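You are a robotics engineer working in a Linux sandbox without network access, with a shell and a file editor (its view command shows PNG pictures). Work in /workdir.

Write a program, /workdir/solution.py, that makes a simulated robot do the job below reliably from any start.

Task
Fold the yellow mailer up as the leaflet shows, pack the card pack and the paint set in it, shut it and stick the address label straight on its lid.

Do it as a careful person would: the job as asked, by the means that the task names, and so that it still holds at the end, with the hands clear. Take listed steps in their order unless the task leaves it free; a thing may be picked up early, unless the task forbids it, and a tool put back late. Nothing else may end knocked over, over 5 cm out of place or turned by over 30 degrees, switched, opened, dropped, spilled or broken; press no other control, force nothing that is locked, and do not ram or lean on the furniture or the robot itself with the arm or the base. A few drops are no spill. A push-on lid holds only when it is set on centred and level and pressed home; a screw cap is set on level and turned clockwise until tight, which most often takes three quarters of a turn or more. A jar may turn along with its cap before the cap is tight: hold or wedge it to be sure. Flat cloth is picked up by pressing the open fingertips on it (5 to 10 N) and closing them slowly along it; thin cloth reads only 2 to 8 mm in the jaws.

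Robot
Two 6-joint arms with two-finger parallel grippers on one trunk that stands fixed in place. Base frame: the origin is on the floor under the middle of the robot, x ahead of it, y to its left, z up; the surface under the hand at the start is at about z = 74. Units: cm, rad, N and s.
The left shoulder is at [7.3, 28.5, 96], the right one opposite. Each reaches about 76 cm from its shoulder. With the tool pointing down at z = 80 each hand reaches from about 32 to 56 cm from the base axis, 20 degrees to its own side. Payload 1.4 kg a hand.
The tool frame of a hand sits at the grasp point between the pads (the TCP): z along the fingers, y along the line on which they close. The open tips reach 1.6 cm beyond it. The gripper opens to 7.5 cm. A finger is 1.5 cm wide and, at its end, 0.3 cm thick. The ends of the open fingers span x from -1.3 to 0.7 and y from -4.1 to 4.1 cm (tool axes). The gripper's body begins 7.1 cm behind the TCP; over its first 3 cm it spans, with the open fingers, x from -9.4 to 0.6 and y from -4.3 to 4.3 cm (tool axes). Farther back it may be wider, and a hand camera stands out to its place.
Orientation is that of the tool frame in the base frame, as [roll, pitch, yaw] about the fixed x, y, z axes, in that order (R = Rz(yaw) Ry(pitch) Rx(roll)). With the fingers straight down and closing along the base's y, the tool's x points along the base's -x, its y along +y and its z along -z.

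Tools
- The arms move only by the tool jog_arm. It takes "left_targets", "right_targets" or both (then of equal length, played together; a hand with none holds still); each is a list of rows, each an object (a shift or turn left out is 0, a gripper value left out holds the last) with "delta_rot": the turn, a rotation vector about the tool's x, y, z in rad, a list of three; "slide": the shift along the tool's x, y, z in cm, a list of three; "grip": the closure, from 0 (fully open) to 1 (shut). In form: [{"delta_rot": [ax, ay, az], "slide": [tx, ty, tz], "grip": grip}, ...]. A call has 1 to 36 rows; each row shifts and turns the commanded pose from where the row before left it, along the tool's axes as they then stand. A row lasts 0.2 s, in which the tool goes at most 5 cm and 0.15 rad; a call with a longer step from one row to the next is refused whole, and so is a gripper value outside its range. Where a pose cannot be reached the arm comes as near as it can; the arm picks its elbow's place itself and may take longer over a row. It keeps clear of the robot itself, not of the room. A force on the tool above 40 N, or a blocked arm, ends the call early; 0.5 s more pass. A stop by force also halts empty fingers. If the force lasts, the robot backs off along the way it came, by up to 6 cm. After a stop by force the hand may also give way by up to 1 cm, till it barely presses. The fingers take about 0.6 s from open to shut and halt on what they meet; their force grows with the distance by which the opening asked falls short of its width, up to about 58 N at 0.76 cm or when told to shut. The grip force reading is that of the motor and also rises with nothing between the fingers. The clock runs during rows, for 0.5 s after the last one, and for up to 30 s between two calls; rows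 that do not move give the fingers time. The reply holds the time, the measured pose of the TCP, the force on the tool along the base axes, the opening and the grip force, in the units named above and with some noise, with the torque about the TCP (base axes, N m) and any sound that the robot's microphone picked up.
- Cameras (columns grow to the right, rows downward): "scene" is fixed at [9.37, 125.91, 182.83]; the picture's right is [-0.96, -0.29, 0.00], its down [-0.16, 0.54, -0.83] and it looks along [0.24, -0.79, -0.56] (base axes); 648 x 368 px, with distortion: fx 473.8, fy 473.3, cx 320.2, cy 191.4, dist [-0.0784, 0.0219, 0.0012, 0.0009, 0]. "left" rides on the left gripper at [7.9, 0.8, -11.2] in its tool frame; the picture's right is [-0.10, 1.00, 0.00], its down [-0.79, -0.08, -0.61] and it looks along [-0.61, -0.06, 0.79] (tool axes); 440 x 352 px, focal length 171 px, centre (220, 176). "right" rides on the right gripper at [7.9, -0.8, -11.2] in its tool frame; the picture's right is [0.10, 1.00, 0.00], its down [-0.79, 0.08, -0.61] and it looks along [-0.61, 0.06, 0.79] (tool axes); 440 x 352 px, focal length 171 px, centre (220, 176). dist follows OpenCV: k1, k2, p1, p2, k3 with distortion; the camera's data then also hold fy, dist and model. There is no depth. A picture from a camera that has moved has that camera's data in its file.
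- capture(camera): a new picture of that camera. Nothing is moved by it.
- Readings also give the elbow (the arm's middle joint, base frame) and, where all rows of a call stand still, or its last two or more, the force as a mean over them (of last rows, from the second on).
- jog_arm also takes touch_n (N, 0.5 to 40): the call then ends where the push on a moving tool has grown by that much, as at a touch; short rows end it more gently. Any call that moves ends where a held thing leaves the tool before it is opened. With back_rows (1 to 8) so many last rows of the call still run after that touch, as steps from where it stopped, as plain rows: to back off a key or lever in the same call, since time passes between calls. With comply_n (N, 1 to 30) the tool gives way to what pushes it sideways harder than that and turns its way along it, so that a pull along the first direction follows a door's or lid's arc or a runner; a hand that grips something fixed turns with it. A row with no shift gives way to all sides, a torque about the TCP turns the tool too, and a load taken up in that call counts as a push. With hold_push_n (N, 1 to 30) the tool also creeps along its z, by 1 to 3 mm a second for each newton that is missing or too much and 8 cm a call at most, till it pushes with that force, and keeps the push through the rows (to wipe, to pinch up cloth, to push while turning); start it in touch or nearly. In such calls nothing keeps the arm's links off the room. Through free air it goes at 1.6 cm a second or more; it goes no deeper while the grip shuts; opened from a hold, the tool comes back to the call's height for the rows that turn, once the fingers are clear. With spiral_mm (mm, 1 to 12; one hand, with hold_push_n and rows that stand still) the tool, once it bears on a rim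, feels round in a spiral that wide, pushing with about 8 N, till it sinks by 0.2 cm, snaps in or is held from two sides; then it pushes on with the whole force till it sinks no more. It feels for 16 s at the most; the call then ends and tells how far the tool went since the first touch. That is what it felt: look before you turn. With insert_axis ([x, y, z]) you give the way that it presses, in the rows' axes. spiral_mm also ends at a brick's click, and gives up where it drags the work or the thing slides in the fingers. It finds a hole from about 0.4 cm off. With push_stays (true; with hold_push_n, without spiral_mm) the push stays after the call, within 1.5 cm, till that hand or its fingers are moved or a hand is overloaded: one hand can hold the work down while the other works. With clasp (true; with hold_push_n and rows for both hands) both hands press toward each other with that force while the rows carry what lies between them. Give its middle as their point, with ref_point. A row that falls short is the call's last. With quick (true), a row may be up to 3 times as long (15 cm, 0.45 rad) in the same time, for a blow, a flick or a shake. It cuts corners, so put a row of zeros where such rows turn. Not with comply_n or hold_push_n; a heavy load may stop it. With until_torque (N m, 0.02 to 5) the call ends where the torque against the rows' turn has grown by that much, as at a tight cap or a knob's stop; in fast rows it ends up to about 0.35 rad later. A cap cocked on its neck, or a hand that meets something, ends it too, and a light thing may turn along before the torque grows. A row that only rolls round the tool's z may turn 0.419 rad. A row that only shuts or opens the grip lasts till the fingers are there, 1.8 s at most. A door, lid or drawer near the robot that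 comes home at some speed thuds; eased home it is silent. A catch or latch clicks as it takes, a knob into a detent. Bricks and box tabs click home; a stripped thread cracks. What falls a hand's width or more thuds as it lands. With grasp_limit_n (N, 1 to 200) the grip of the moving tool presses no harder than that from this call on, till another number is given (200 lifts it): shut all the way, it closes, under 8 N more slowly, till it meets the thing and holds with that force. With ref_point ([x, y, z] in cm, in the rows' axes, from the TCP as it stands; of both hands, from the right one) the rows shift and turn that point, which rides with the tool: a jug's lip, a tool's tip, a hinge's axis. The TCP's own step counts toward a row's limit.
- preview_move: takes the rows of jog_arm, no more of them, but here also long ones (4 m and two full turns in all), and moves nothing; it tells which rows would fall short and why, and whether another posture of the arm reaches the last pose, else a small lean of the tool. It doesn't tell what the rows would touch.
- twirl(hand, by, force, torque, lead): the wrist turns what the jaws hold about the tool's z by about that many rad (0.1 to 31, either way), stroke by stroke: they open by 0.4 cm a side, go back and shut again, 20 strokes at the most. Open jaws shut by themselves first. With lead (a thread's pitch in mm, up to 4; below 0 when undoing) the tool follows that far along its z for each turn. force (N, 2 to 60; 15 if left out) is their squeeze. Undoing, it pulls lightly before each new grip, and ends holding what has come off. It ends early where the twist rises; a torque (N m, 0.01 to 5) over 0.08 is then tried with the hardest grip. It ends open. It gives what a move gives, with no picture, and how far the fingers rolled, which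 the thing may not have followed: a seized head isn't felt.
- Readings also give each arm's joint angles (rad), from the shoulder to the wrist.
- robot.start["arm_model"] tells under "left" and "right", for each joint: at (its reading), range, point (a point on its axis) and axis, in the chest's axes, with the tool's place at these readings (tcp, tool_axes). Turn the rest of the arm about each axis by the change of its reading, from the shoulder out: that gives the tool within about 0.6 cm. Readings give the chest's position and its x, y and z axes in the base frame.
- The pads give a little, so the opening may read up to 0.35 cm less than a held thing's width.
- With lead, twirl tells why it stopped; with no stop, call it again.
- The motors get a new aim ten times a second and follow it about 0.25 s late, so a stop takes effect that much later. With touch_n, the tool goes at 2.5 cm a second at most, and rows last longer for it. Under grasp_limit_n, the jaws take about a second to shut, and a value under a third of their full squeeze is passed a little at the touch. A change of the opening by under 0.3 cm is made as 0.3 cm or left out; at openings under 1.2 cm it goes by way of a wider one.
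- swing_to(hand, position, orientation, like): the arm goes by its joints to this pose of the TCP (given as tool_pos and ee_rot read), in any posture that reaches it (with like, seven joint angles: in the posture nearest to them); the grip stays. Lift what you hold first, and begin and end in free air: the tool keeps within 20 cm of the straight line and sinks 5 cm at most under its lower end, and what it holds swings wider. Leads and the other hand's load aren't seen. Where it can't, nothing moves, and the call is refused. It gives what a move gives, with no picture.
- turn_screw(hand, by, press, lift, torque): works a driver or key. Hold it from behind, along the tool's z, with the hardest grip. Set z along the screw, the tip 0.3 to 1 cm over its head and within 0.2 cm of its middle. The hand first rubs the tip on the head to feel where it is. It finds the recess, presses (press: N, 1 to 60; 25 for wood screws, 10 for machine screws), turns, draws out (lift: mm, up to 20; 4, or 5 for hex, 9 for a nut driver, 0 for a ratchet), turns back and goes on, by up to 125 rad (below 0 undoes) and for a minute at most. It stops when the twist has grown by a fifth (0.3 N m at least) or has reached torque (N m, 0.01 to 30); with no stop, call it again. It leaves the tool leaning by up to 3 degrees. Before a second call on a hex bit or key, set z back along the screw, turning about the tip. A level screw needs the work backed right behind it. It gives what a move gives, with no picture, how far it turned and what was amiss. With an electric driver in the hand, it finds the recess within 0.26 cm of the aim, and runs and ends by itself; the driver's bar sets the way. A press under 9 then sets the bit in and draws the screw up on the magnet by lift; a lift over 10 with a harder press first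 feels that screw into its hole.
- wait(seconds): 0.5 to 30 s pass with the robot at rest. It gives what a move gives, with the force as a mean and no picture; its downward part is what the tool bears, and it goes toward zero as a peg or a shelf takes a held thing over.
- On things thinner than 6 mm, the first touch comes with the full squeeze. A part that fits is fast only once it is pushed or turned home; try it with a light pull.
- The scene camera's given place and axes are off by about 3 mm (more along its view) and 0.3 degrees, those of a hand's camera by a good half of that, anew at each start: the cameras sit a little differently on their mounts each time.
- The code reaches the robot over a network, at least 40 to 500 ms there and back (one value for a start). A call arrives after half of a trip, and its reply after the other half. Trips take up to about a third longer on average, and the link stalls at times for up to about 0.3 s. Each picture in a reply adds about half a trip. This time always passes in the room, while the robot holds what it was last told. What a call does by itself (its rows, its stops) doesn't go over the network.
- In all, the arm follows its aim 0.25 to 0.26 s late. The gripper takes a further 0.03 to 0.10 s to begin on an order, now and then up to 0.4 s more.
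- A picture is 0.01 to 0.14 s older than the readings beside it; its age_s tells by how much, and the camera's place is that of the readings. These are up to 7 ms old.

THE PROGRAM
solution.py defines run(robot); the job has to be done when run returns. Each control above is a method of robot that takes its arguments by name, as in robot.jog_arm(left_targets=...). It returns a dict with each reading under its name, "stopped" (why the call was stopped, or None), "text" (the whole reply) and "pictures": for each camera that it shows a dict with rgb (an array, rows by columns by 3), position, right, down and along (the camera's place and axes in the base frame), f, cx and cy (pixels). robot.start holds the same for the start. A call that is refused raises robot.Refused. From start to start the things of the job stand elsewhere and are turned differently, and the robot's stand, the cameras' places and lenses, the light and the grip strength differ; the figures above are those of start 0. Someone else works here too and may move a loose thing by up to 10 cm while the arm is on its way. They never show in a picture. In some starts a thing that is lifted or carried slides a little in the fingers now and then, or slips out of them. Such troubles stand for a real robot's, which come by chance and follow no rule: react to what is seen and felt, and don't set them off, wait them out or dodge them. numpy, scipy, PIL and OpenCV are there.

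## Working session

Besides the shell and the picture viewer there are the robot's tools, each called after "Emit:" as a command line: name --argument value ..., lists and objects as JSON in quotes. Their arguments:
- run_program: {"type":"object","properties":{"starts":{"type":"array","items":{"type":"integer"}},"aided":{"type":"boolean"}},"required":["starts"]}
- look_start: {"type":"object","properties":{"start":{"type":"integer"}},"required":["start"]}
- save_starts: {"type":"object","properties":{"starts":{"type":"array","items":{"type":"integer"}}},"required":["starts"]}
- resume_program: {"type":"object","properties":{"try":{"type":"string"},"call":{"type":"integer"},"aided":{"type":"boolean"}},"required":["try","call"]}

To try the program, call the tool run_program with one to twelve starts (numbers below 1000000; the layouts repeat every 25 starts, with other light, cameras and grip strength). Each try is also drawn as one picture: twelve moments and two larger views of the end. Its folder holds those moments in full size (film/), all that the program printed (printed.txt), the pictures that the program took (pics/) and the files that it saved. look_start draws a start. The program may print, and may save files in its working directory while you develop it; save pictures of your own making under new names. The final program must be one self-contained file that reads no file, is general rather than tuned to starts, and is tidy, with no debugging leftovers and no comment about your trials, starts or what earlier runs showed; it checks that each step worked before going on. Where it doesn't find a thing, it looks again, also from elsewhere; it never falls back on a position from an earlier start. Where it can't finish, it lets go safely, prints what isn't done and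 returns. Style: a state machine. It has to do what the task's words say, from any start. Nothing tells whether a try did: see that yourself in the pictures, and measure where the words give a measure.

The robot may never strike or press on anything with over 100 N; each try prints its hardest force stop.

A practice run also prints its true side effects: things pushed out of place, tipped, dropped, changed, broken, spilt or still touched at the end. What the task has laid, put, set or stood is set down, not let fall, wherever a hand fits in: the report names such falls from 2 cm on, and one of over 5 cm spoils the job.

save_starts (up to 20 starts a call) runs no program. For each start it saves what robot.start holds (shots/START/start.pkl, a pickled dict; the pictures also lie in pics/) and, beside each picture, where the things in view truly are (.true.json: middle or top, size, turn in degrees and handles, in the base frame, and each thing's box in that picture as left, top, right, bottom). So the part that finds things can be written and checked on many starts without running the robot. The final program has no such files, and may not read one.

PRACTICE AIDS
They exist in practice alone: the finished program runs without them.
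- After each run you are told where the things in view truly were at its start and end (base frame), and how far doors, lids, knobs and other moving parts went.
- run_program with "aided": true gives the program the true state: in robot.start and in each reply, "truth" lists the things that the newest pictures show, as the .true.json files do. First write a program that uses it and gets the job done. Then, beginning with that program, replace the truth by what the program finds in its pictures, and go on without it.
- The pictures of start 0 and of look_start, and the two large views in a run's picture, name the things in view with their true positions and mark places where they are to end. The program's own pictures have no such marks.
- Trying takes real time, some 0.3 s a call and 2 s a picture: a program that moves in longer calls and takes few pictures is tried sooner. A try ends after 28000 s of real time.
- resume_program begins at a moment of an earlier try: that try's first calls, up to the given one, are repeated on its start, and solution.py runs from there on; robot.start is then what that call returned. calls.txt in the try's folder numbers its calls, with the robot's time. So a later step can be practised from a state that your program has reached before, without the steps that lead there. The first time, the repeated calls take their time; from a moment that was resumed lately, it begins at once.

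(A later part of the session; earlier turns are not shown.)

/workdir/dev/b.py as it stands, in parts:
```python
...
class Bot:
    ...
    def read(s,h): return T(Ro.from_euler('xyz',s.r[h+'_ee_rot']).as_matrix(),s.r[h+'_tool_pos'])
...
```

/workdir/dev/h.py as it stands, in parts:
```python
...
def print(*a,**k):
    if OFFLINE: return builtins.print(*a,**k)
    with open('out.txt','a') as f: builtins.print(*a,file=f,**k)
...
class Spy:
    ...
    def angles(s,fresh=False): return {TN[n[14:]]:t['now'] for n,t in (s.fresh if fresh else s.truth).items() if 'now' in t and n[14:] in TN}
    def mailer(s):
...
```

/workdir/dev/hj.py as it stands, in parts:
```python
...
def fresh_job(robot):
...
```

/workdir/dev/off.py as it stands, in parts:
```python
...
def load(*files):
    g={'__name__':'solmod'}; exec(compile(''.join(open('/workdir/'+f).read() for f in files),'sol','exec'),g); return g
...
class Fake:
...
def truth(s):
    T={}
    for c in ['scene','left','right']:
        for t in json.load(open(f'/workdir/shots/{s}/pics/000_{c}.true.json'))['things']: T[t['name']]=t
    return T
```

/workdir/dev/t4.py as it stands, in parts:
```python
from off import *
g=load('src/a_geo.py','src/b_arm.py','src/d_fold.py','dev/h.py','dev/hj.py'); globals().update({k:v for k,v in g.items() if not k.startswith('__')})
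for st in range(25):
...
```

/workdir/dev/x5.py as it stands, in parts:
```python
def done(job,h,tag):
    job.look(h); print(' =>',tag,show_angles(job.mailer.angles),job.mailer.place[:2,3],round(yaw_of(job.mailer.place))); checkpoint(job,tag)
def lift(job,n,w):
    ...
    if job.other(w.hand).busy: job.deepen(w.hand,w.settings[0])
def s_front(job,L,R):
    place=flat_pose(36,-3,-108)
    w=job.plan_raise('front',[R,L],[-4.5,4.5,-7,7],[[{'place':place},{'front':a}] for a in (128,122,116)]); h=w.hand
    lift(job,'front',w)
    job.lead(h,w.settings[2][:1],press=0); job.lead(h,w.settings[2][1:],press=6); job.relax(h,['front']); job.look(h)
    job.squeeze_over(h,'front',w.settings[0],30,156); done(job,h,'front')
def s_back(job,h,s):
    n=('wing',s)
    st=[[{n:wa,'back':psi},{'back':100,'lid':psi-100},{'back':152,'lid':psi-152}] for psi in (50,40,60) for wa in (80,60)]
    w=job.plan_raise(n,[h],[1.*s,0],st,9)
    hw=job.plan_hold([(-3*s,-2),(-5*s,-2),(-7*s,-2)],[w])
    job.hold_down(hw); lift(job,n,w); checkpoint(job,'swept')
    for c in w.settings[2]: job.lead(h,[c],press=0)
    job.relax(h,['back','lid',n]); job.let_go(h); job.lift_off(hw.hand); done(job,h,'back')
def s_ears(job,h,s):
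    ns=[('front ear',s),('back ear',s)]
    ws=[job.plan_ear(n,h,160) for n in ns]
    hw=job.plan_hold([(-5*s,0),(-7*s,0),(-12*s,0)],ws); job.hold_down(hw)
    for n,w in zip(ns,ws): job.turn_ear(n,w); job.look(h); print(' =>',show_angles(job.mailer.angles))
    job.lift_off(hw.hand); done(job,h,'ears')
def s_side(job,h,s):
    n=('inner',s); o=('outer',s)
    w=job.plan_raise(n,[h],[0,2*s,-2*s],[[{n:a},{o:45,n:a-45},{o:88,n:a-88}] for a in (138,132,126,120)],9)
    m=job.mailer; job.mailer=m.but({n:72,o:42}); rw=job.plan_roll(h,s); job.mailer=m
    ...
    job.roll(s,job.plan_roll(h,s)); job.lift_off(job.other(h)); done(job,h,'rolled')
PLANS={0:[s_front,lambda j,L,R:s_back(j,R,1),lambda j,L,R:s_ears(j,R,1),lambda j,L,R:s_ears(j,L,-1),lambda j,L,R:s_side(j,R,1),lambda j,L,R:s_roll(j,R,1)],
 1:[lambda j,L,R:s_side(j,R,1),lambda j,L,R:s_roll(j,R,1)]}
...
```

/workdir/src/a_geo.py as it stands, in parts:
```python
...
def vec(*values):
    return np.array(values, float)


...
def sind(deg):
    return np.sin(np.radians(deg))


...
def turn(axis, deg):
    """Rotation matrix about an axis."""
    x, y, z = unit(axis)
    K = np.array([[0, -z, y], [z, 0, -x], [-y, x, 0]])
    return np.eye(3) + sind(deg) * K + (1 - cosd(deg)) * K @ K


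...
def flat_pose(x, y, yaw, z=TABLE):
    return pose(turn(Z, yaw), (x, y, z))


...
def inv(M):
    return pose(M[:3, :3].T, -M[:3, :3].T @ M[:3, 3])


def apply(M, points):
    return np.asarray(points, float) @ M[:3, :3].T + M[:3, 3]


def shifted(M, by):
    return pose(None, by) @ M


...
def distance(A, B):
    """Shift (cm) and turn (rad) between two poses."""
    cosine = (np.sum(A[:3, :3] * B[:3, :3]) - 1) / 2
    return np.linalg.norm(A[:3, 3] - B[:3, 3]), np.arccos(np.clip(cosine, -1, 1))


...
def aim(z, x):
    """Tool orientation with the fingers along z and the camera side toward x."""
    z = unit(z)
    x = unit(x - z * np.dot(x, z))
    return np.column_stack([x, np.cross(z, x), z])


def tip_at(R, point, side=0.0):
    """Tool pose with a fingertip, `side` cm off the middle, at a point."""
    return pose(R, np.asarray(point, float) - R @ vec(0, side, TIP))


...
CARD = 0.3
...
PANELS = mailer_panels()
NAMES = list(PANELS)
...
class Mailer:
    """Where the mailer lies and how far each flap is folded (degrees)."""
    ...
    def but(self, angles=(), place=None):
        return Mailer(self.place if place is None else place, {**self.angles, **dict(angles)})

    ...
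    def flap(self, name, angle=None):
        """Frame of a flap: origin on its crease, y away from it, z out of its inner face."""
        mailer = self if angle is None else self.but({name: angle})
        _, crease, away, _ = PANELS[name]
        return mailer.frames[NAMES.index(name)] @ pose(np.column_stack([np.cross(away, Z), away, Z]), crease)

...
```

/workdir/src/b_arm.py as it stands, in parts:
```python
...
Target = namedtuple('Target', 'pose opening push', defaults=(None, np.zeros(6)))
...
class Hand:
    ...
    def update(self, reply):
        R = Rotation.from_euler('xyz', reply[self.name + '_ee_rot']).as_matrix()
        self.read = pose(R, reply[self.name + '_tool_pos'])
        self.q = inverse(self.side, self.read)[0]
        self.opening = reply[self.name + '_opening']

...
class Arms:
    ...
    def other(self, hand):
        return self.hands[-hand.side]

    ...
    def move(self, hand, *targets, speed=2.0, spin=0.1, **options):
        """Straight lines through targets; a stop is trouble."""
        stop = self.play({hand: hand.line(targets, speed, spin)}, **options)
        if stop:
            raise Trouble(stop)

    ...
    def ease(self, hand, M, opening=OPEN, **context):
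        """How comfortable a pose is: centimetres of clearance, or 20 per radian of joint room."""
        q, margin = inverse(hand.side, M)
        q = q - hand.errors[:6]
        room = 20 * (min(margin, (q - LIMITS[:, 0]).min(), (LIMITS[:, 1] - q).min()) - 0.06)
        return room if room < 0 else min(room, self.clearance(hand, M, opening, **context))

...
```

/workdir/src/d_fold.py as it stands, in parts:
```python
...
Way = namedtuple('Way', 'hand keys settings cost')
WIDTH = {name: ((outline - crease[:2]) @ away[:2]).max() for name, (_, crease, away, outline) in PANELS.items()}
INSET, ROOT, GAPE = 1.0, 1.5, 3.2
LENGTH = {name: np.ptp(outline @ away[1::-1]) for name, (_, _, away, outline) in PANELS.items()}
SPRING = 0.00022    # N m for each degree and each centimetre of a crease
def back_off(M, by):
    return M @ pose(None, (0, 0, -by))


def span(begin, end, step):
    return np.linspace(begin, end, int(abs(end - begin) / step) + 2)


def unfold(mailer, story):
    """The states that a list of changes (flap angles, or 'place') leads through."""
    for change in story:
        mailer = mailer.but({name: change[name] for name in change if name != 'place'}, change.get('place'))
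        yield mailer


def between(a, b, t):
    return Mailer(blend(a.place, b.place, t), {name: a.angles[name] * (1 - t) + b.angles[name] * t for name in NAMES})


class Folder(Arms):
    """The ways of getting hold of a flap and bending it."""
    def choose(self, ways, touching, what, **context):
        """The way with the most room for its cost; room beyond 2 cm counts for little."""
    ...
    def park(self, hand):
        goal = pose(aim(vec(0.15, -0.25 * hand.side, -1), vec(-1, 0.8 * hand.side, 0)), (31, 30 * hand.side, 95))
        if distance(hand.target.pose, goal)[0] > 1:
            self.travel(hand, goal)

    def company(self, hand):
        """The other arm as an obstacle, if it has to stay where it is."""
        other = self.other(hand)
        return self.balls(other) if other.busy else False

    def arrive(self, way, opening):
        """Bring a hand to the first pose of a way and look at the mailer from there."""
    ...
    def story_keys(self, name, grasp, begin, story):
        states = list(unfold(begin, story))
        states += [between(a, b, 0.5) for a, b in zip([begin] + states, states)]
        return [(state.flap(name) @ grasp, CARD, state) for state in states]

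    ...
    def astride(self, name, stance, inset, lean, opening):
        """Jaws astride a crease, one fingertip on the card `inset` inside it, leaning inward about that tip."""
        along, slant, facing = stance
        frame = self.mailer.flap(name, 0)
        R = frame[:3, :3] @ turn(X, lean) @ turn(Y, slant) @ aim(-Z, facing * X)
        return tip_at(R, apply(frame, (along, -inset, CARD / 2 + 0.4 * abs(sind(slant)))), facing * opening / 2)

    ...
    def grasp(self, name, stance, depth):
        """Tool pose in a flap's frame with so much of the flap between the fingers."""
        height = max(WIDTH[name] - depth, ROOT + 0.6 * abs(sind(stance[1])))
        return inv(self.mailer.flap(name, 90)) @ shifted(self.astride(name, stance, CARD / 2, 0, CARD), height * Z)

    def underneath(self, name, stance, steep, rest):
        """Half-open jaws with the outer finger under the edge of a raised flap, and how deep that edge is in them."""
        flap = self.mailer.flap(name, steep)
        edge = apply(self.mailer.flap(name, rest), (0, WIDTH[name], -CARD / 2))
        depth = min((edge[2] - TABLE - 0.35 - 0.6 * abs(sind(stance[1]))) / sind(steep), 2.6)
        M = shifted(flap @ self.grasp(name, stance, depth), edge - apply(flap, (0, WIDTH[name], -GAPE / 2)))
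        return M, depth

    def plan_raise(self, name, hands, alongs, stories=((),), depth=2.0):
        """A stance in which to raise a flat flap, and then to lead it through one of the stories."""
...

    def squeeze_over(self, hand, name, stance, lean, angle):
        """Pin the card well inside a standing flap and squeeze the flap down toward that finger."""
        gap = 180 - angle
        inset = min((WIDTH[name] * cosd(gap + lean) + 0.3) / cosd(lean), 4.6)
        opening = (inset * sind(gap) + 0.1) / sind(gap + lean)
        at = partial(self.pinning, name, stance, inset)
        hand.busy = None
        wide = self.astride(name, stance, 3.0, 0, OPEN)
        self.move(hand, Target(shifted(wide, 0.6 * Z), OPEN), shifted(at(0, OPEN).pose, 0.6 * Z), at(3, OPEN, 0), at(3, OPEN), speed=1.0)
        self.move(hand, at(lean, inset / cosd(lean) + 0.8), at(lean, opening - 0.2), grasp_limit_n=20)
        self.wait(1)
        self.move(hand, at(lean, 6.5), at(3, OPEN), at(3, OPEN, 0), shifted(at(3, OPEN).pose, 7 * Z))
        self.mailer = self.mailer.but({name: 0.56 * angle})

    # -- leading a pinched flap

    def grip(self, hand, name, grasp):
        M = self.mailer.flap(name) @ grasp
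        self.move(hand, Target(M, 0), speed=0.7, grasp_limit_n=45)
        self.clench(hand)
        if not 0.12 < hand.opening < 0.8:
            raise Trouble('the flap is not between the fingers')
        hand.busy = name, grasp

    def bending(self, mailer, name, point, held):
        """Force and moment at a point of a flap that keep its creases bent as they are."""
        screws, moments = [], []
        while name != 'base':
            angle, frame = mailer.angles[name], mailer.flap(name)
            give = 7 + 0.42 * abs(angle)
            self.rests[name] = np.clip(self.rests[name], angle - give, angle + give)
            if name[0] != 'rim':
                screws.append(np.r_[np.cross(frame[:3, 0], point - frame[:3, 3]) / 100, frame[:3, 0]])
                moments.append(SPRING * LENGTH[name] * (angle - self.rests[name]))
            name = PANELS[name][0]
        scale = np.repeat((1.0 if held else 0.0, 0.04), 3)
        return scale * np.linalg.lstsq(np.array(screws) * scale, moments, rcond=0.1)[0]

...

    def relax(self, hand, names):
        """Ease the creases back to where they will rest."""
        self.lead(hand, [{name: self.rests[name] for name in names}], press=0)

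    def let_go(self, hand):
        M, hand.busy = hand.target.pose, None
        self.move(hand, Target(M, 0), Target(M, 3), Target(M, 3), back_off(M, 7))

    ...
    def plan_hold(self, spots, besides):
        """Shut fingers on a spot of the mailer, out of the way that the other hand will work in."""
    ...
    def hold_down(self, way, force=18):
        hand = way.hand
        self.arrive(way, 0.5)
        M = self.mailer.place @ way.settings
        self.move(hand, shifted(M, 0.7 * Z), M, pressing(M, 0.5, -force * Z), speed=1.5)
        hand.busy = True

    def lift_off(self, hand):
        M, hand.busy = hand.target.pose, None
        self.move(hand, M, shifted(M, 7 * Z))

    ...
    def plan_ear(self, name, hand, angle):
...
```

```bash
cd /workdir/dev; cat > t5.py <<'EOF'
from off import *
g=load('src/a_geo.py','src/b_arm.py','src/d_fold.py'); globals().update(g)
A=Folder(Fake(g)); L,R=A.hands[1],A.hands[-1]
s=1; n=('wing',s); T=['table',n,'lid','back']
for x in (33,37,41):
 for y in (-10,-3,4):
  out='%d %3d '%(x,y)
  for yaw in (-60,-75,-90,-105,-120):
    A.mailer=m=Mailer(flat_pose(x,y,yaw),{'front':75}); best=(-9,)
    for st in product((0,),(-25,-12,0,12,25,37),(1,-1)):
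        G=A.grasp(n,st,3.0); e=[A.ease(R,A.underneath(n,st,55,18)[0],3,touching=T,partner=False)]; ws=[]
        for b in (45,90,115,138):
            if min(e)<best[0]: break
            v,w=max((min(3,A.ease(R,m.but({'back':b,n:w}).flap(n)@G,.3,mailer=m.but({'back':b,n:w}),touching=T,partner=False))-w/300,w) for w in (0,20,40,60)); e.append(v); ws.append(w//10)
        if min(e)>best[0]: best=(min(e),st,ws,int(np.argmin(e)))
    out+='|| %4.1f s%3d f%2d %s k%d '%(best[0],*best[1][1:],''.join(map(str,best[2])),best[3]) if len(best)>1 else '|| ---'
  print(out)
EOF
python3 t5.py
```

```text
33 -10 || ---|| ---|| ---|| -2.2 s-12 f 1 2000 k4 || ---
33  -3 || ---|| ---|| -4.4 s-12 f 1 2200 k0 || ---|| ---
33   4 || ---|| ---|| ---|| ---|| -4.2 s-25 f 1 0020 k4 
37 -10 || ---|| ---|| ---|| -1.2 s-12 f 1 2200 k4 || ---
37  -3 || ---|| ---|| ---|| ---|| ---
37   4 || ---|| ---|| ---|| -8.7 s-25 f 1 0000 k0 || -4.2 s-25 f 1 0000 k4 
41 -10 || ---|| ---|| ---|| -7.8 s-12 f 1 2200 k0 || ---
41  -3 || ---|| ---|| ---|| ---|| ---
41   4 || ---|| ---|| ---|| ---|| -2.8 s-25 f 1 0000 k4 
```

```bash
cd /workdir/dev; cat > t5.py <<'EOF'
from off import *
g=load('src/a_geo.py','src/b_arm.py','src/d_fold.py'); globals().update(g)
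A=Folder(Fake(g)); L,R=A.hands[1],A.hands[-1]
mode=sys.argv[1]
s=1; n=('wing',s) if mode!='t' else 'tuck'; T=['table',n,'lid','back']
for x in (33,37,41):
 for y in (-10,-3,4):
  out='%d %3d '%(x,y)
  for yaw in (-60,-75,-90,-105,-120):
    A.mailer=m=Mailer(flat_pose(x,y,yaw),{'front':75}); best=(-9,)
    for st in product((0,) if mode!='t' else (-5,0,5),(-60,-45,-30,-15,0,15,30,45,60) if mode!='1' else (-25,-12,0,12,25),(1,-1)):
        G=A.grasp(n,st,2.5); e=[A.ease(R,A.underneath(n,st,55,18)[0],3,touching=T,partner=False)] if mode=='1' else [9]; ws=[]
        for b in ((45,75,100) if mode=='1' else (50,90,115,138)):
            if min(e)<best[0]: break
            v,w=max((min(3,A.ease(R,m.but({'back':b,n:w}).flap(n)@G,.3,mailer=m.but({'back':b,n:w}),touching=T,partner=False))-w/300,w) for w in ((0,20,40,60) if mode!='1' else (0,30,60,90))); e.append(v); ws.append(w//10)
        if min(e)>best[0]: best=(min(e),st,ws,int(np.argmin(e)))
    out+='|| %4.1f s%3d f%2d %s k%d '%(best[0],*best[1][1:],''.join(map(str,best[2])),best[3]) if len(best)>1 else '|| ---'
  print(out)
EOF
for m in 1 2 t; do python3 t5.py $m; echo; done
```

```text
33 -10 || ---|| ---|| -5.0 s-12 f 1 333 k0 ||  1.1 s-12 f 1 330 k3 ||  1.5 s-25 f 1 000 k3 
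33  -3 || ---|| ---|| -4.4 s-12 f 1 330 k0 ||  2.9 s-12 f 1 330 k1 || -0.3 s-25 f 1 000 k3 
33   4 || ---|| ---|| -3.9 s  0 f 1 330 k3 ||  2.9 s-12 f 1 300 k1 ||  1.2 s-25 f 1 000 k3 
37 -10 || ---|| ---|| ---||  0.0 s-12 f 1 330 k0 ||  2.6 s-25 f 1 000 k0 
37  -3 || ---|| ---|| ---||  1.1 s-12 f 1 330 k0 ||  2.5 s-25 f 1 000 k3 
37   4 || ---|| ---|| -2.3 s  0 f 1 330 k0 ||  1.2 s-12 f 1 300 k0 ||  3.0 s-25 f 1 000 k1 
41 -10 || ---|| ---|| ---|| -7.8 s-12 f 1 330 k0 ||  2.9 s-12 f 1 300 k1 
41  -3 || ---|| ---|| ---|| -3.9 s  0 f 1 330 k3 ||  2.9 s-12 f 1 300 k1 
41   4 || ---|| ---|| ---|| -3.7 s  0 f 1 360 k3 ||  2.9 s-12 f 1 300 k1 

33 -10 ||  0.2 s-30 f-1 4220 k1 ||  0.6 s-15 f-1 2220 k4 ||  0.8 s-15 f-1 2000 k1 || -0.8 s-30 f-1 0000 k4 || -4.6 s-45 f 1 0002 k4 
33  -3 || -3.0 s-45 f-1 4200 k1 ||  2.0 s-30 f-1 2000 k1 || -0.3 s-15 f 1 2000 k4 || -0.0 s-60 f 1 2000 k4 || -1.2 s-45 f 1 0000 k3 
33   4 || -0.8 s-15 f-1 2220 k1 ||  2.9 s-30 f 1 4000 k1 || -0.9 s-45 f 1 4000 k4 || -1.0 s-45 f 1 0002 k4 || -4.6 s-30 f 1 0000 k4 
37 -10 || -0.6 s-30 f-1 4420 k1 || -0.5 s-45 f 1 6222 k1 ||  1.8 s-30 f-1 2000 k1 || -0.0 s-15 f-1 0000 k4 || -3.2 s-60 f 1 2000 k4 
37  -3 || -3.3 s-30 f-1 4220 k1 ||  0.3 s-15 f-1 2200 k1 ||  1.8 s-15 f 1 2000 k4 || -0.6 s-60 f 1 4000 k4 || -0.0 s-45 f 1 0000 k4 
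37   4 || -4.5 s-30 f 1 6222 k1 ||  2.8 s-30 f 1 6000 k1 ||  0.6 s-15 f-1 0000 k2 || -0.5 s-60 f 1 4000 k4 || -1.9 s-45 f 1 0000 k4 
41 -10 || -5.9 s-30 f-1 4420 k1 ||  0.6 s-30 f 1 6222 k4 ||  1.0 s-30 f-1 2000 k1 || -0.9 s-15 f 1 2000 k4 || -0.5 s-60 f 1 4000 k4 
41  -3 || -6.0 s-30 f-1 4220 k1 ||  0.2 s-15 f-1 2200 k1 ||  2.9 s-30 f 1 4000 k1 || -0.3 s-45 f 1 4000 k4 || -0.3 s-60 f 1 2000 k4 
41   4 || -7.6 s-30 f-1 4200 k1 || -0.1 s-15 f 1 6220 k4 ||  2.1 s-30 f 1 4000 k4 || -0.7 s-30 f 1 2000 k4 || -0.2 s-60 f 1 0000 k4 

33 -10 ||  2.8 s 15 f-1 6200 k1 ||  2.1 s 60 f-1 6200 k1 ||  1.3 s  0 f 1 6200 k4 ||  1.7 s 15 f 1 6000 k4 ||  2.3 s  0 f 1 6200 k4 
33  -3 ||  2.8 s 30 f-1 6200 k1 ||  2.1 s 60 f-1 6000 k1 ||  1.3 s  0 f 1 6200 k4 ||  1.7 s 15 f 1 6000 k4 ||  1.8 s 15 f 1 6000 k4 
33   4 ||  2.8 s 15 f-1 6200 k1 ||  2.1 s 60 f-1 6000 k1 ||  1.3 s  0 f 1 6200 k4 ||  1.3 s 15 f 1 6000 k4 ||  1.8 s 15 f 1 6200 k4 
37 -10 ||  2.8 s 30 f-1 6200 k1 ||  2.8 s 45 f-1 6200 k1 ||  1.8 s 15 f 1 6200 k4 ||  2.3 s 15 f 1 6000 k4 ||  2.8 s 15 f 1 6000 k1 
37  -3 ||  2.8 s  0 f-1 6200 k1 ||  2.8 s 45 f-1 6000 k1 ||  1.8 s 15 f 1 6200 k4 ||  2.3 s 15 f 1 6200 k4 ||  2.8 s 15 f 1 6200 k1 
37   4 || -2.1 s 60 f 1 6000 k1 ||  2.8 s 30 f 1 6200 k1 ||  1.8 s 15 f 1 6200 k4 ||  1.8 s 15 f 1 6200 k4 ||  2.4 s 15 f 1 6200 k4 
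41 -10 ||  2.8 s 15 f 1 6200 k1 ||  2.8 s 30 f 1 6200 k1 ||  2.8 s 30 f 1 6000 k1 ||  2.8 s 15 f 1 6200 k1 ||  2.9 s 15 f 1 4000 k1 
41  -3 || -3.1 s 30 f 1 6200 k1 ||  2.8 s 45 f 1 6200 k1 ||  2.8 s 30 f 1 6000 k1 ||  2.9 s 45 f 1 4000 k1 ||  2.8 s 30 f 1 6000 k1 
41   4 || ---||  0.6 s 60 f 1 6000 k1 ||  2.8 s 45 f 1 6000 k1 ||  2.8 s 30 f 1 6000 k1 ||  2.8 s 30 f 1 6200 k1 
```

```bash
cd /workdir/dev; cat lay.py; cat > lay2.py <<'EOF'
from off import *
g=load('src/a_geo.py','src/b_arm.py','src/d_fold.py','dev/h.py','dev/hj.py'); globals().update({k:v for k,v in g.items() if not k.startswith('__')})
ims=[]
S=2.1
def P(p): p=np.atleast_2d(p); return np.c_[(62-p[:,1])*S,(82-p[:,0])*S].astype(np.int32)
for st in range(25):
    g['TRUTH']=truth(st); job=fresh_job(Fake(g,st)); m=job.mailer
    im=np.full((int(72*S),int(124*S),3),255,np.uint8)
    for x in range(20,81,10): cv2.polylines(im,[P([(x,-62),(x,62)])],0,(225,225,225))
    for y in range(-60,61,10): cv2.polylines(im,[P([(10,y),(82,y)])],0,(225,225,225) if y else (150,150,150))
    for n,F in zip(NAMES,m.frames): o=PANELS[n][3]; cv2.polylines(im,[P(apply(F,np.c_[o,0*o[:,0]]))],1,(0,140,200))
    for n in('feeder','goods'):
        into,h=job.obstacles[n]; cv2.fillPoly(im,[P(apply(inv(into),np.array([(1,1,0),(1,-1,0),(-1,-1,0),(-1,1,0)])*h))],(60,60,60) if n=='feeder' else (160,160,160))
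    for y in(30,-30): cv2.circle(im,tuple(int(v) for v in P((6,y))[0]),int(49*S),(255,150,150))
    cv2.putText(im,str(st),(2,14),0,.5,(0,0,255)); cv2.rectangle(im,(0,0),(im.shape[1]-1,im.shape[0]-1),(0,0,0)); ims.append(im)
cv2.imwrite('../v/a.png',np.vstack([np.hstack(ims[i:i+5]) for i in range(0,25,5)]))
EOF
python3 lay2.py
```

```text
from rect import *
import sys
ims=[]
for s in range(25):
    p=start(s)['pictures']['scene']; B=T(rot(Z,-90),[0,0,74]); ext=(-55,65,10,90); k=3.2
    im=rect(p,B,s=k,z=0,ext=ext)
    for x in range(20,90,20): cv2.line(im,(0,int((90-x)*k)),(1000,int((90-x)*k)),(255,255,255)); cv2.putText(im,str(x),(0,int((90-x)*k)),0,.35,(255,0,0))
    for y in (-30,0,30): cv2.line(im,(int((y+55)*k),0),(int((y+55)*k),1000),(255,255,255))
    cv2.putText(im,str(s),(30,20),0,.7,(255,0,0),2)
    ims.append(im)
cv2.imwrite('/workdir/v/m.png',np.vstack([np.hstack(ims[i:i+5]) for i in range(0,25,5)])[:,:,::-1])
```

View /workdir/v/a.png

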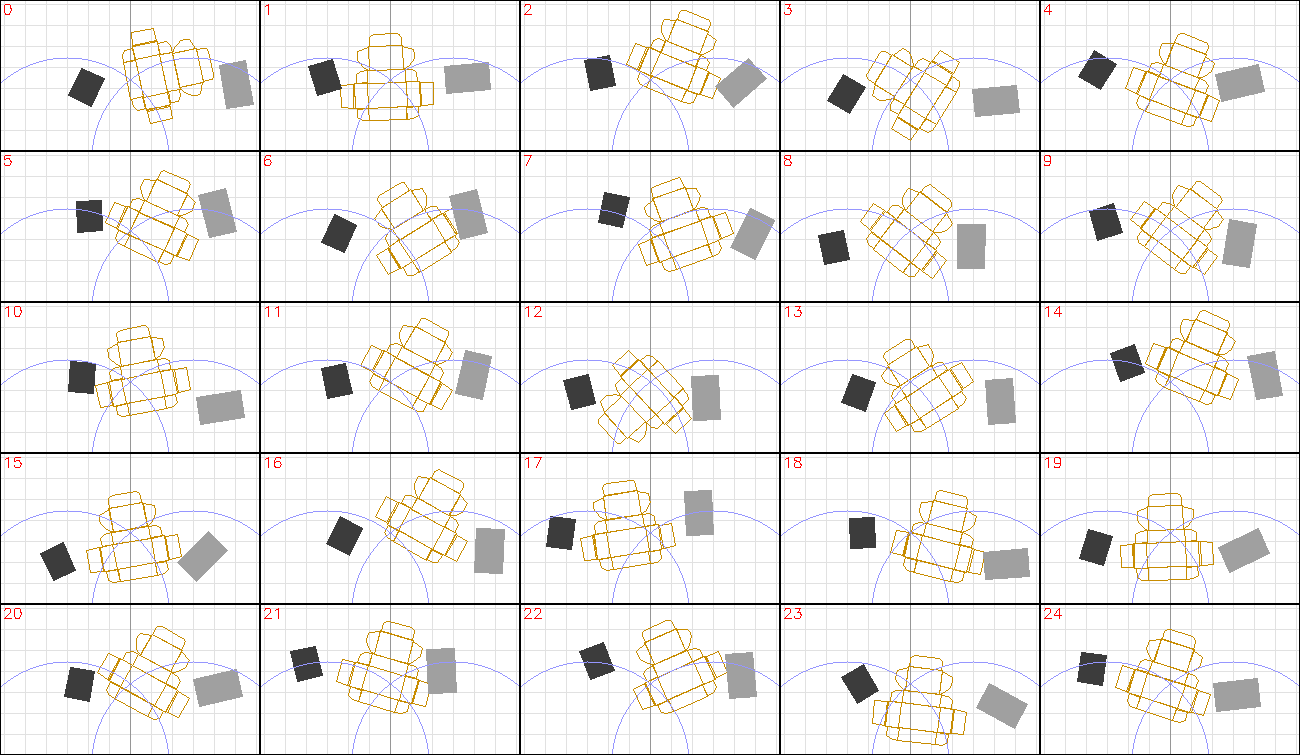

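```bash
cd /workdir; python3 - <<'EOF'
s=open('src/d_fold.py').read()
a=s.index("    def squeeze_over("); b=s.index("    # -- leading a pinched flap")
new='''    # -- pinching a flap that stands free

    def around(self, name, grasp, angle):
        """Jaws that are set for a flap at `angle`, with the flap's edge midway between them."""
        edge = lambda a: apply(self.mailer.flap(name, a), (0, WIDTH[name], 0))
        return shifted(self.mailer.flap(name, angle) @ grasp, edge(None) - edge(angle))

    def plan_pinch(self, name, hands, alongs, stories, slants=(0, 15, -15, 30, -30), bends=(0, 20, 40), depth=2.6):
        ways = []
        for stance, bend, (rank, story) in product(product(alongs, slants, (1, -1)), bends, enumerate(stories)):
            grasp, angle = self.grasp(name, stance, depth), self.mailer.angles[name] + bend
            M = self.around(name, grasp, angle)
            keys = [(back_off(M, depth + 3.5), 6.5, self.mailer), (M, 6.5, self.mailer)]
            keys += self.story_keys(name, grasp, self.mailer.but({name: angle}), [{}, *story])
            cost = abs(stance[1]) / 60 + abs(bend) / 100 + 0.2 * rank
            ways += [Way(hand, keys, (grasp, angle, story), cost) for hand in hands]
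        return self.choose(ways, [name], 'pinch a flap', partner=self.company(hands[0]))

    def pinch(self, name, way):
        hand, (grasp, angle, _) = way.hand, way.settings
        self.arrive(way, 6.5)
        M = self.around(name, grasp, angle)
        self.move(hand, back_off(M, 5), M)
        self.move(hand, Target(M, 0), grasp_limit_n=12)
        self.mailer, self.rests = self.mailer.but({name: angle}), dict(self.mailer.angles)
        self.grip(hand, name, grasp)

'''
s=s[:a]+new+s[b:]
s=s.replace('''        height = max(WIDTH[name] - depth, ROOT + 0.6 * abs(sind(stance[1])))
        return inv(self.mailer.flap(name, 90)) @ shifted(self.astride(name, stance, CARD / 2, 0, CARD), height * Z)
''','''        along, slant, facing = stance
        R = turn(X, -90) @ turn(Y, slant) @ aim(-Z, facing * X)
        return tip_at(R, (along, max(WIDTH[name] - depth, ROOT) + 0.6 * abs(sind(slant)), 0))
''')
a=s.index("    def bending("); b=s.index("    def relax(")
new='''    def bending(self, mailer, name, point, press):
        """Force and moment at a point of a flap that keep its creases bent.

        With `press`, the flap also has to hold the mailer down with that force."""
        screws, moments = [], []
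        while name != 'base':
            angle, frame = mailer.angles[name], mailer.flap(name)
            give = 7 + 0.42 * abs(angle)
            self.rests[name] = np.clip(self.rests[name], angle - give, angle + give)
            if name[0] != 'rim':
                screws.append(np.r_[np.cross(frame[:3, 0], point - frame[:3, 3]) / 100, frame[:3, 0]])
                moments.append(SPRING * LENGTH[name] * (angle - self.rests[name]))
            name = PANELS[name][0]
        down = vec(0, 0, -press, 0, 0, 0)
        scale = vec(0.3, 0.3, 0, 0.04, 0.04, 0.04) if press else np.repeat((1, 0.04), 3)
        return down + scale * np.linalg.lstsq(np.array(screws) * scale, moments - np.array(screws) @ down, rcond=0.05)[0]

    def lead(self, hand, story, press=0):
        """Take the pinched flap through a story."""
        name, grasp = hand.busy
        targets = []
        for state in unfold(self.mailer, story):
            shift, angle = distance(self.mailer.flap(name) @ grasp, state.flap(name) @ grasp)
            for t in span(0, 1, 1 / (max(angle / 0.07, shift / 1.2) + 0.1))[1:]:
                now = between(self.mailer, state, t)
                M = now.flap(name) @ grasp
                targets.append(Target(M, 0, self.bending(now, name, M[:3, 3], press)))
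            self.mailer = state
        self.move(hand, *targets)

'''
s=s[:a]+new+s[b:]
s=s.replace("for name in names}], press=0)","for name in names}], press)").replace("def relax(self, hand, names):","def relax(self, hand, names, press=0):")
open('src/d_fold.py','w').write(s)
s=open('dev/x5.py').read()
a=s.index("def s_front"); b=s.index("def s_ears")
s=s[:a]+'''def s_front(job,L,R):
    place=flat_pose(35,-2,-108)
    w=job.plan_raise('front',[R,L],[-4.5,4.5,-7,7],[[{'place':place},{'front':a}] for a in (145,138,131,124)]); h=w.hand
    lift(job,'front',w)
    job.lead(h,w.settings[2][:1],press=1); job.lead(h,w.settings[2][1:],press=6); job.relax(h,['front'],3); job.let_go(h); done(job,h,'front')
def s_back(job,h,s):
    n=('wing',s)
    st=[[{n:wa,'back':45},{'back':b,n:wb}] for b in (105,95,85) for wa,wb in ((45,45),(30,15))]
    w=job.plan_raise(n,[h],[0,1.*s],st,9)
    hw=job.plan_hold([(-3*s,-2),(-5*s,-2),(-7*s,-2)],[w])
    job.hold_down(hw); lift(job,n,w)
    for c in w.settings[2]: job.lead(h,[c])
    job.relax(h,['back',n]); job.let_go(h); done(job,h,'back')
def s_tuck(job,h,s):
    st=[[{'back':75,'tuck':t},{'back':105,'tuck':u},{'back':b,'tuck':u}] for b in (142,135) for t,u in ((35,10),(50,25),(20,5))]
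    w=job.plan_pinch('tuck',[h],[0,4,-4],st,bends=(30,45,60)); job.pinch('tuck',w)
    job.lead(h,w.settings[2][:1]); o=job.other(h); job.lift_off(o); job.park(o)
    for c in w.settings[2][1:]: job.lead(h,[c],press=5)
    job.relax(h,['back','tuck'],3); job.let_go(h); done(job,h,'tuck')
def s_carry(job,L,R,*p):
    w=job.plan_pinch('front',[R,L],[-5,5],[[{'place':flat_pose(*p)}]]); job.pinch('front',w); h=w.hand
    job.lead(h,w.settings[2],press=1); job.relax(h,['front'],1); job.let_go(h); done(job,h,'carried')
'''+s[b:]
s=s.replace("lambda j,L,R:s_back(j,R,1),","lambda j,L,R:s_back(j,R,1),lambda j,L,R:s_tuck(j,R,1),lambda j,L,R:s_carry(j,L,R,41,0,-90),")
s=s.replace("plan_ear(n,h,160)","plan_ear(n,h,130)")
open('dev/x5.py','w').write(s)
EOF
dev/mk dev/x5.py; cd dev; VAR=0 ./o x5.py
```

```text
 > raise a flap right ((-4.5, -12, -1), 42, (, fr=138), 77) ease [4.5 3.9 1.1 0.5 2.7 1.1 2.7 2.7 2.7 2.7]
 flip False 0.0
 => front fr=73 [35. -2.] -108
  best [ 5.1  2.7 -7.3  1.   3.8  3.6 -8.4  3.8  3.8  2. ] right ((0, 0, 1), 30, (Rw=30 ba=45, ba=85 Rw=15), 55) j4:-8.4 reach:-8.1
TROUBLE no room to raise a flap
cpu 26.818150997161865
```

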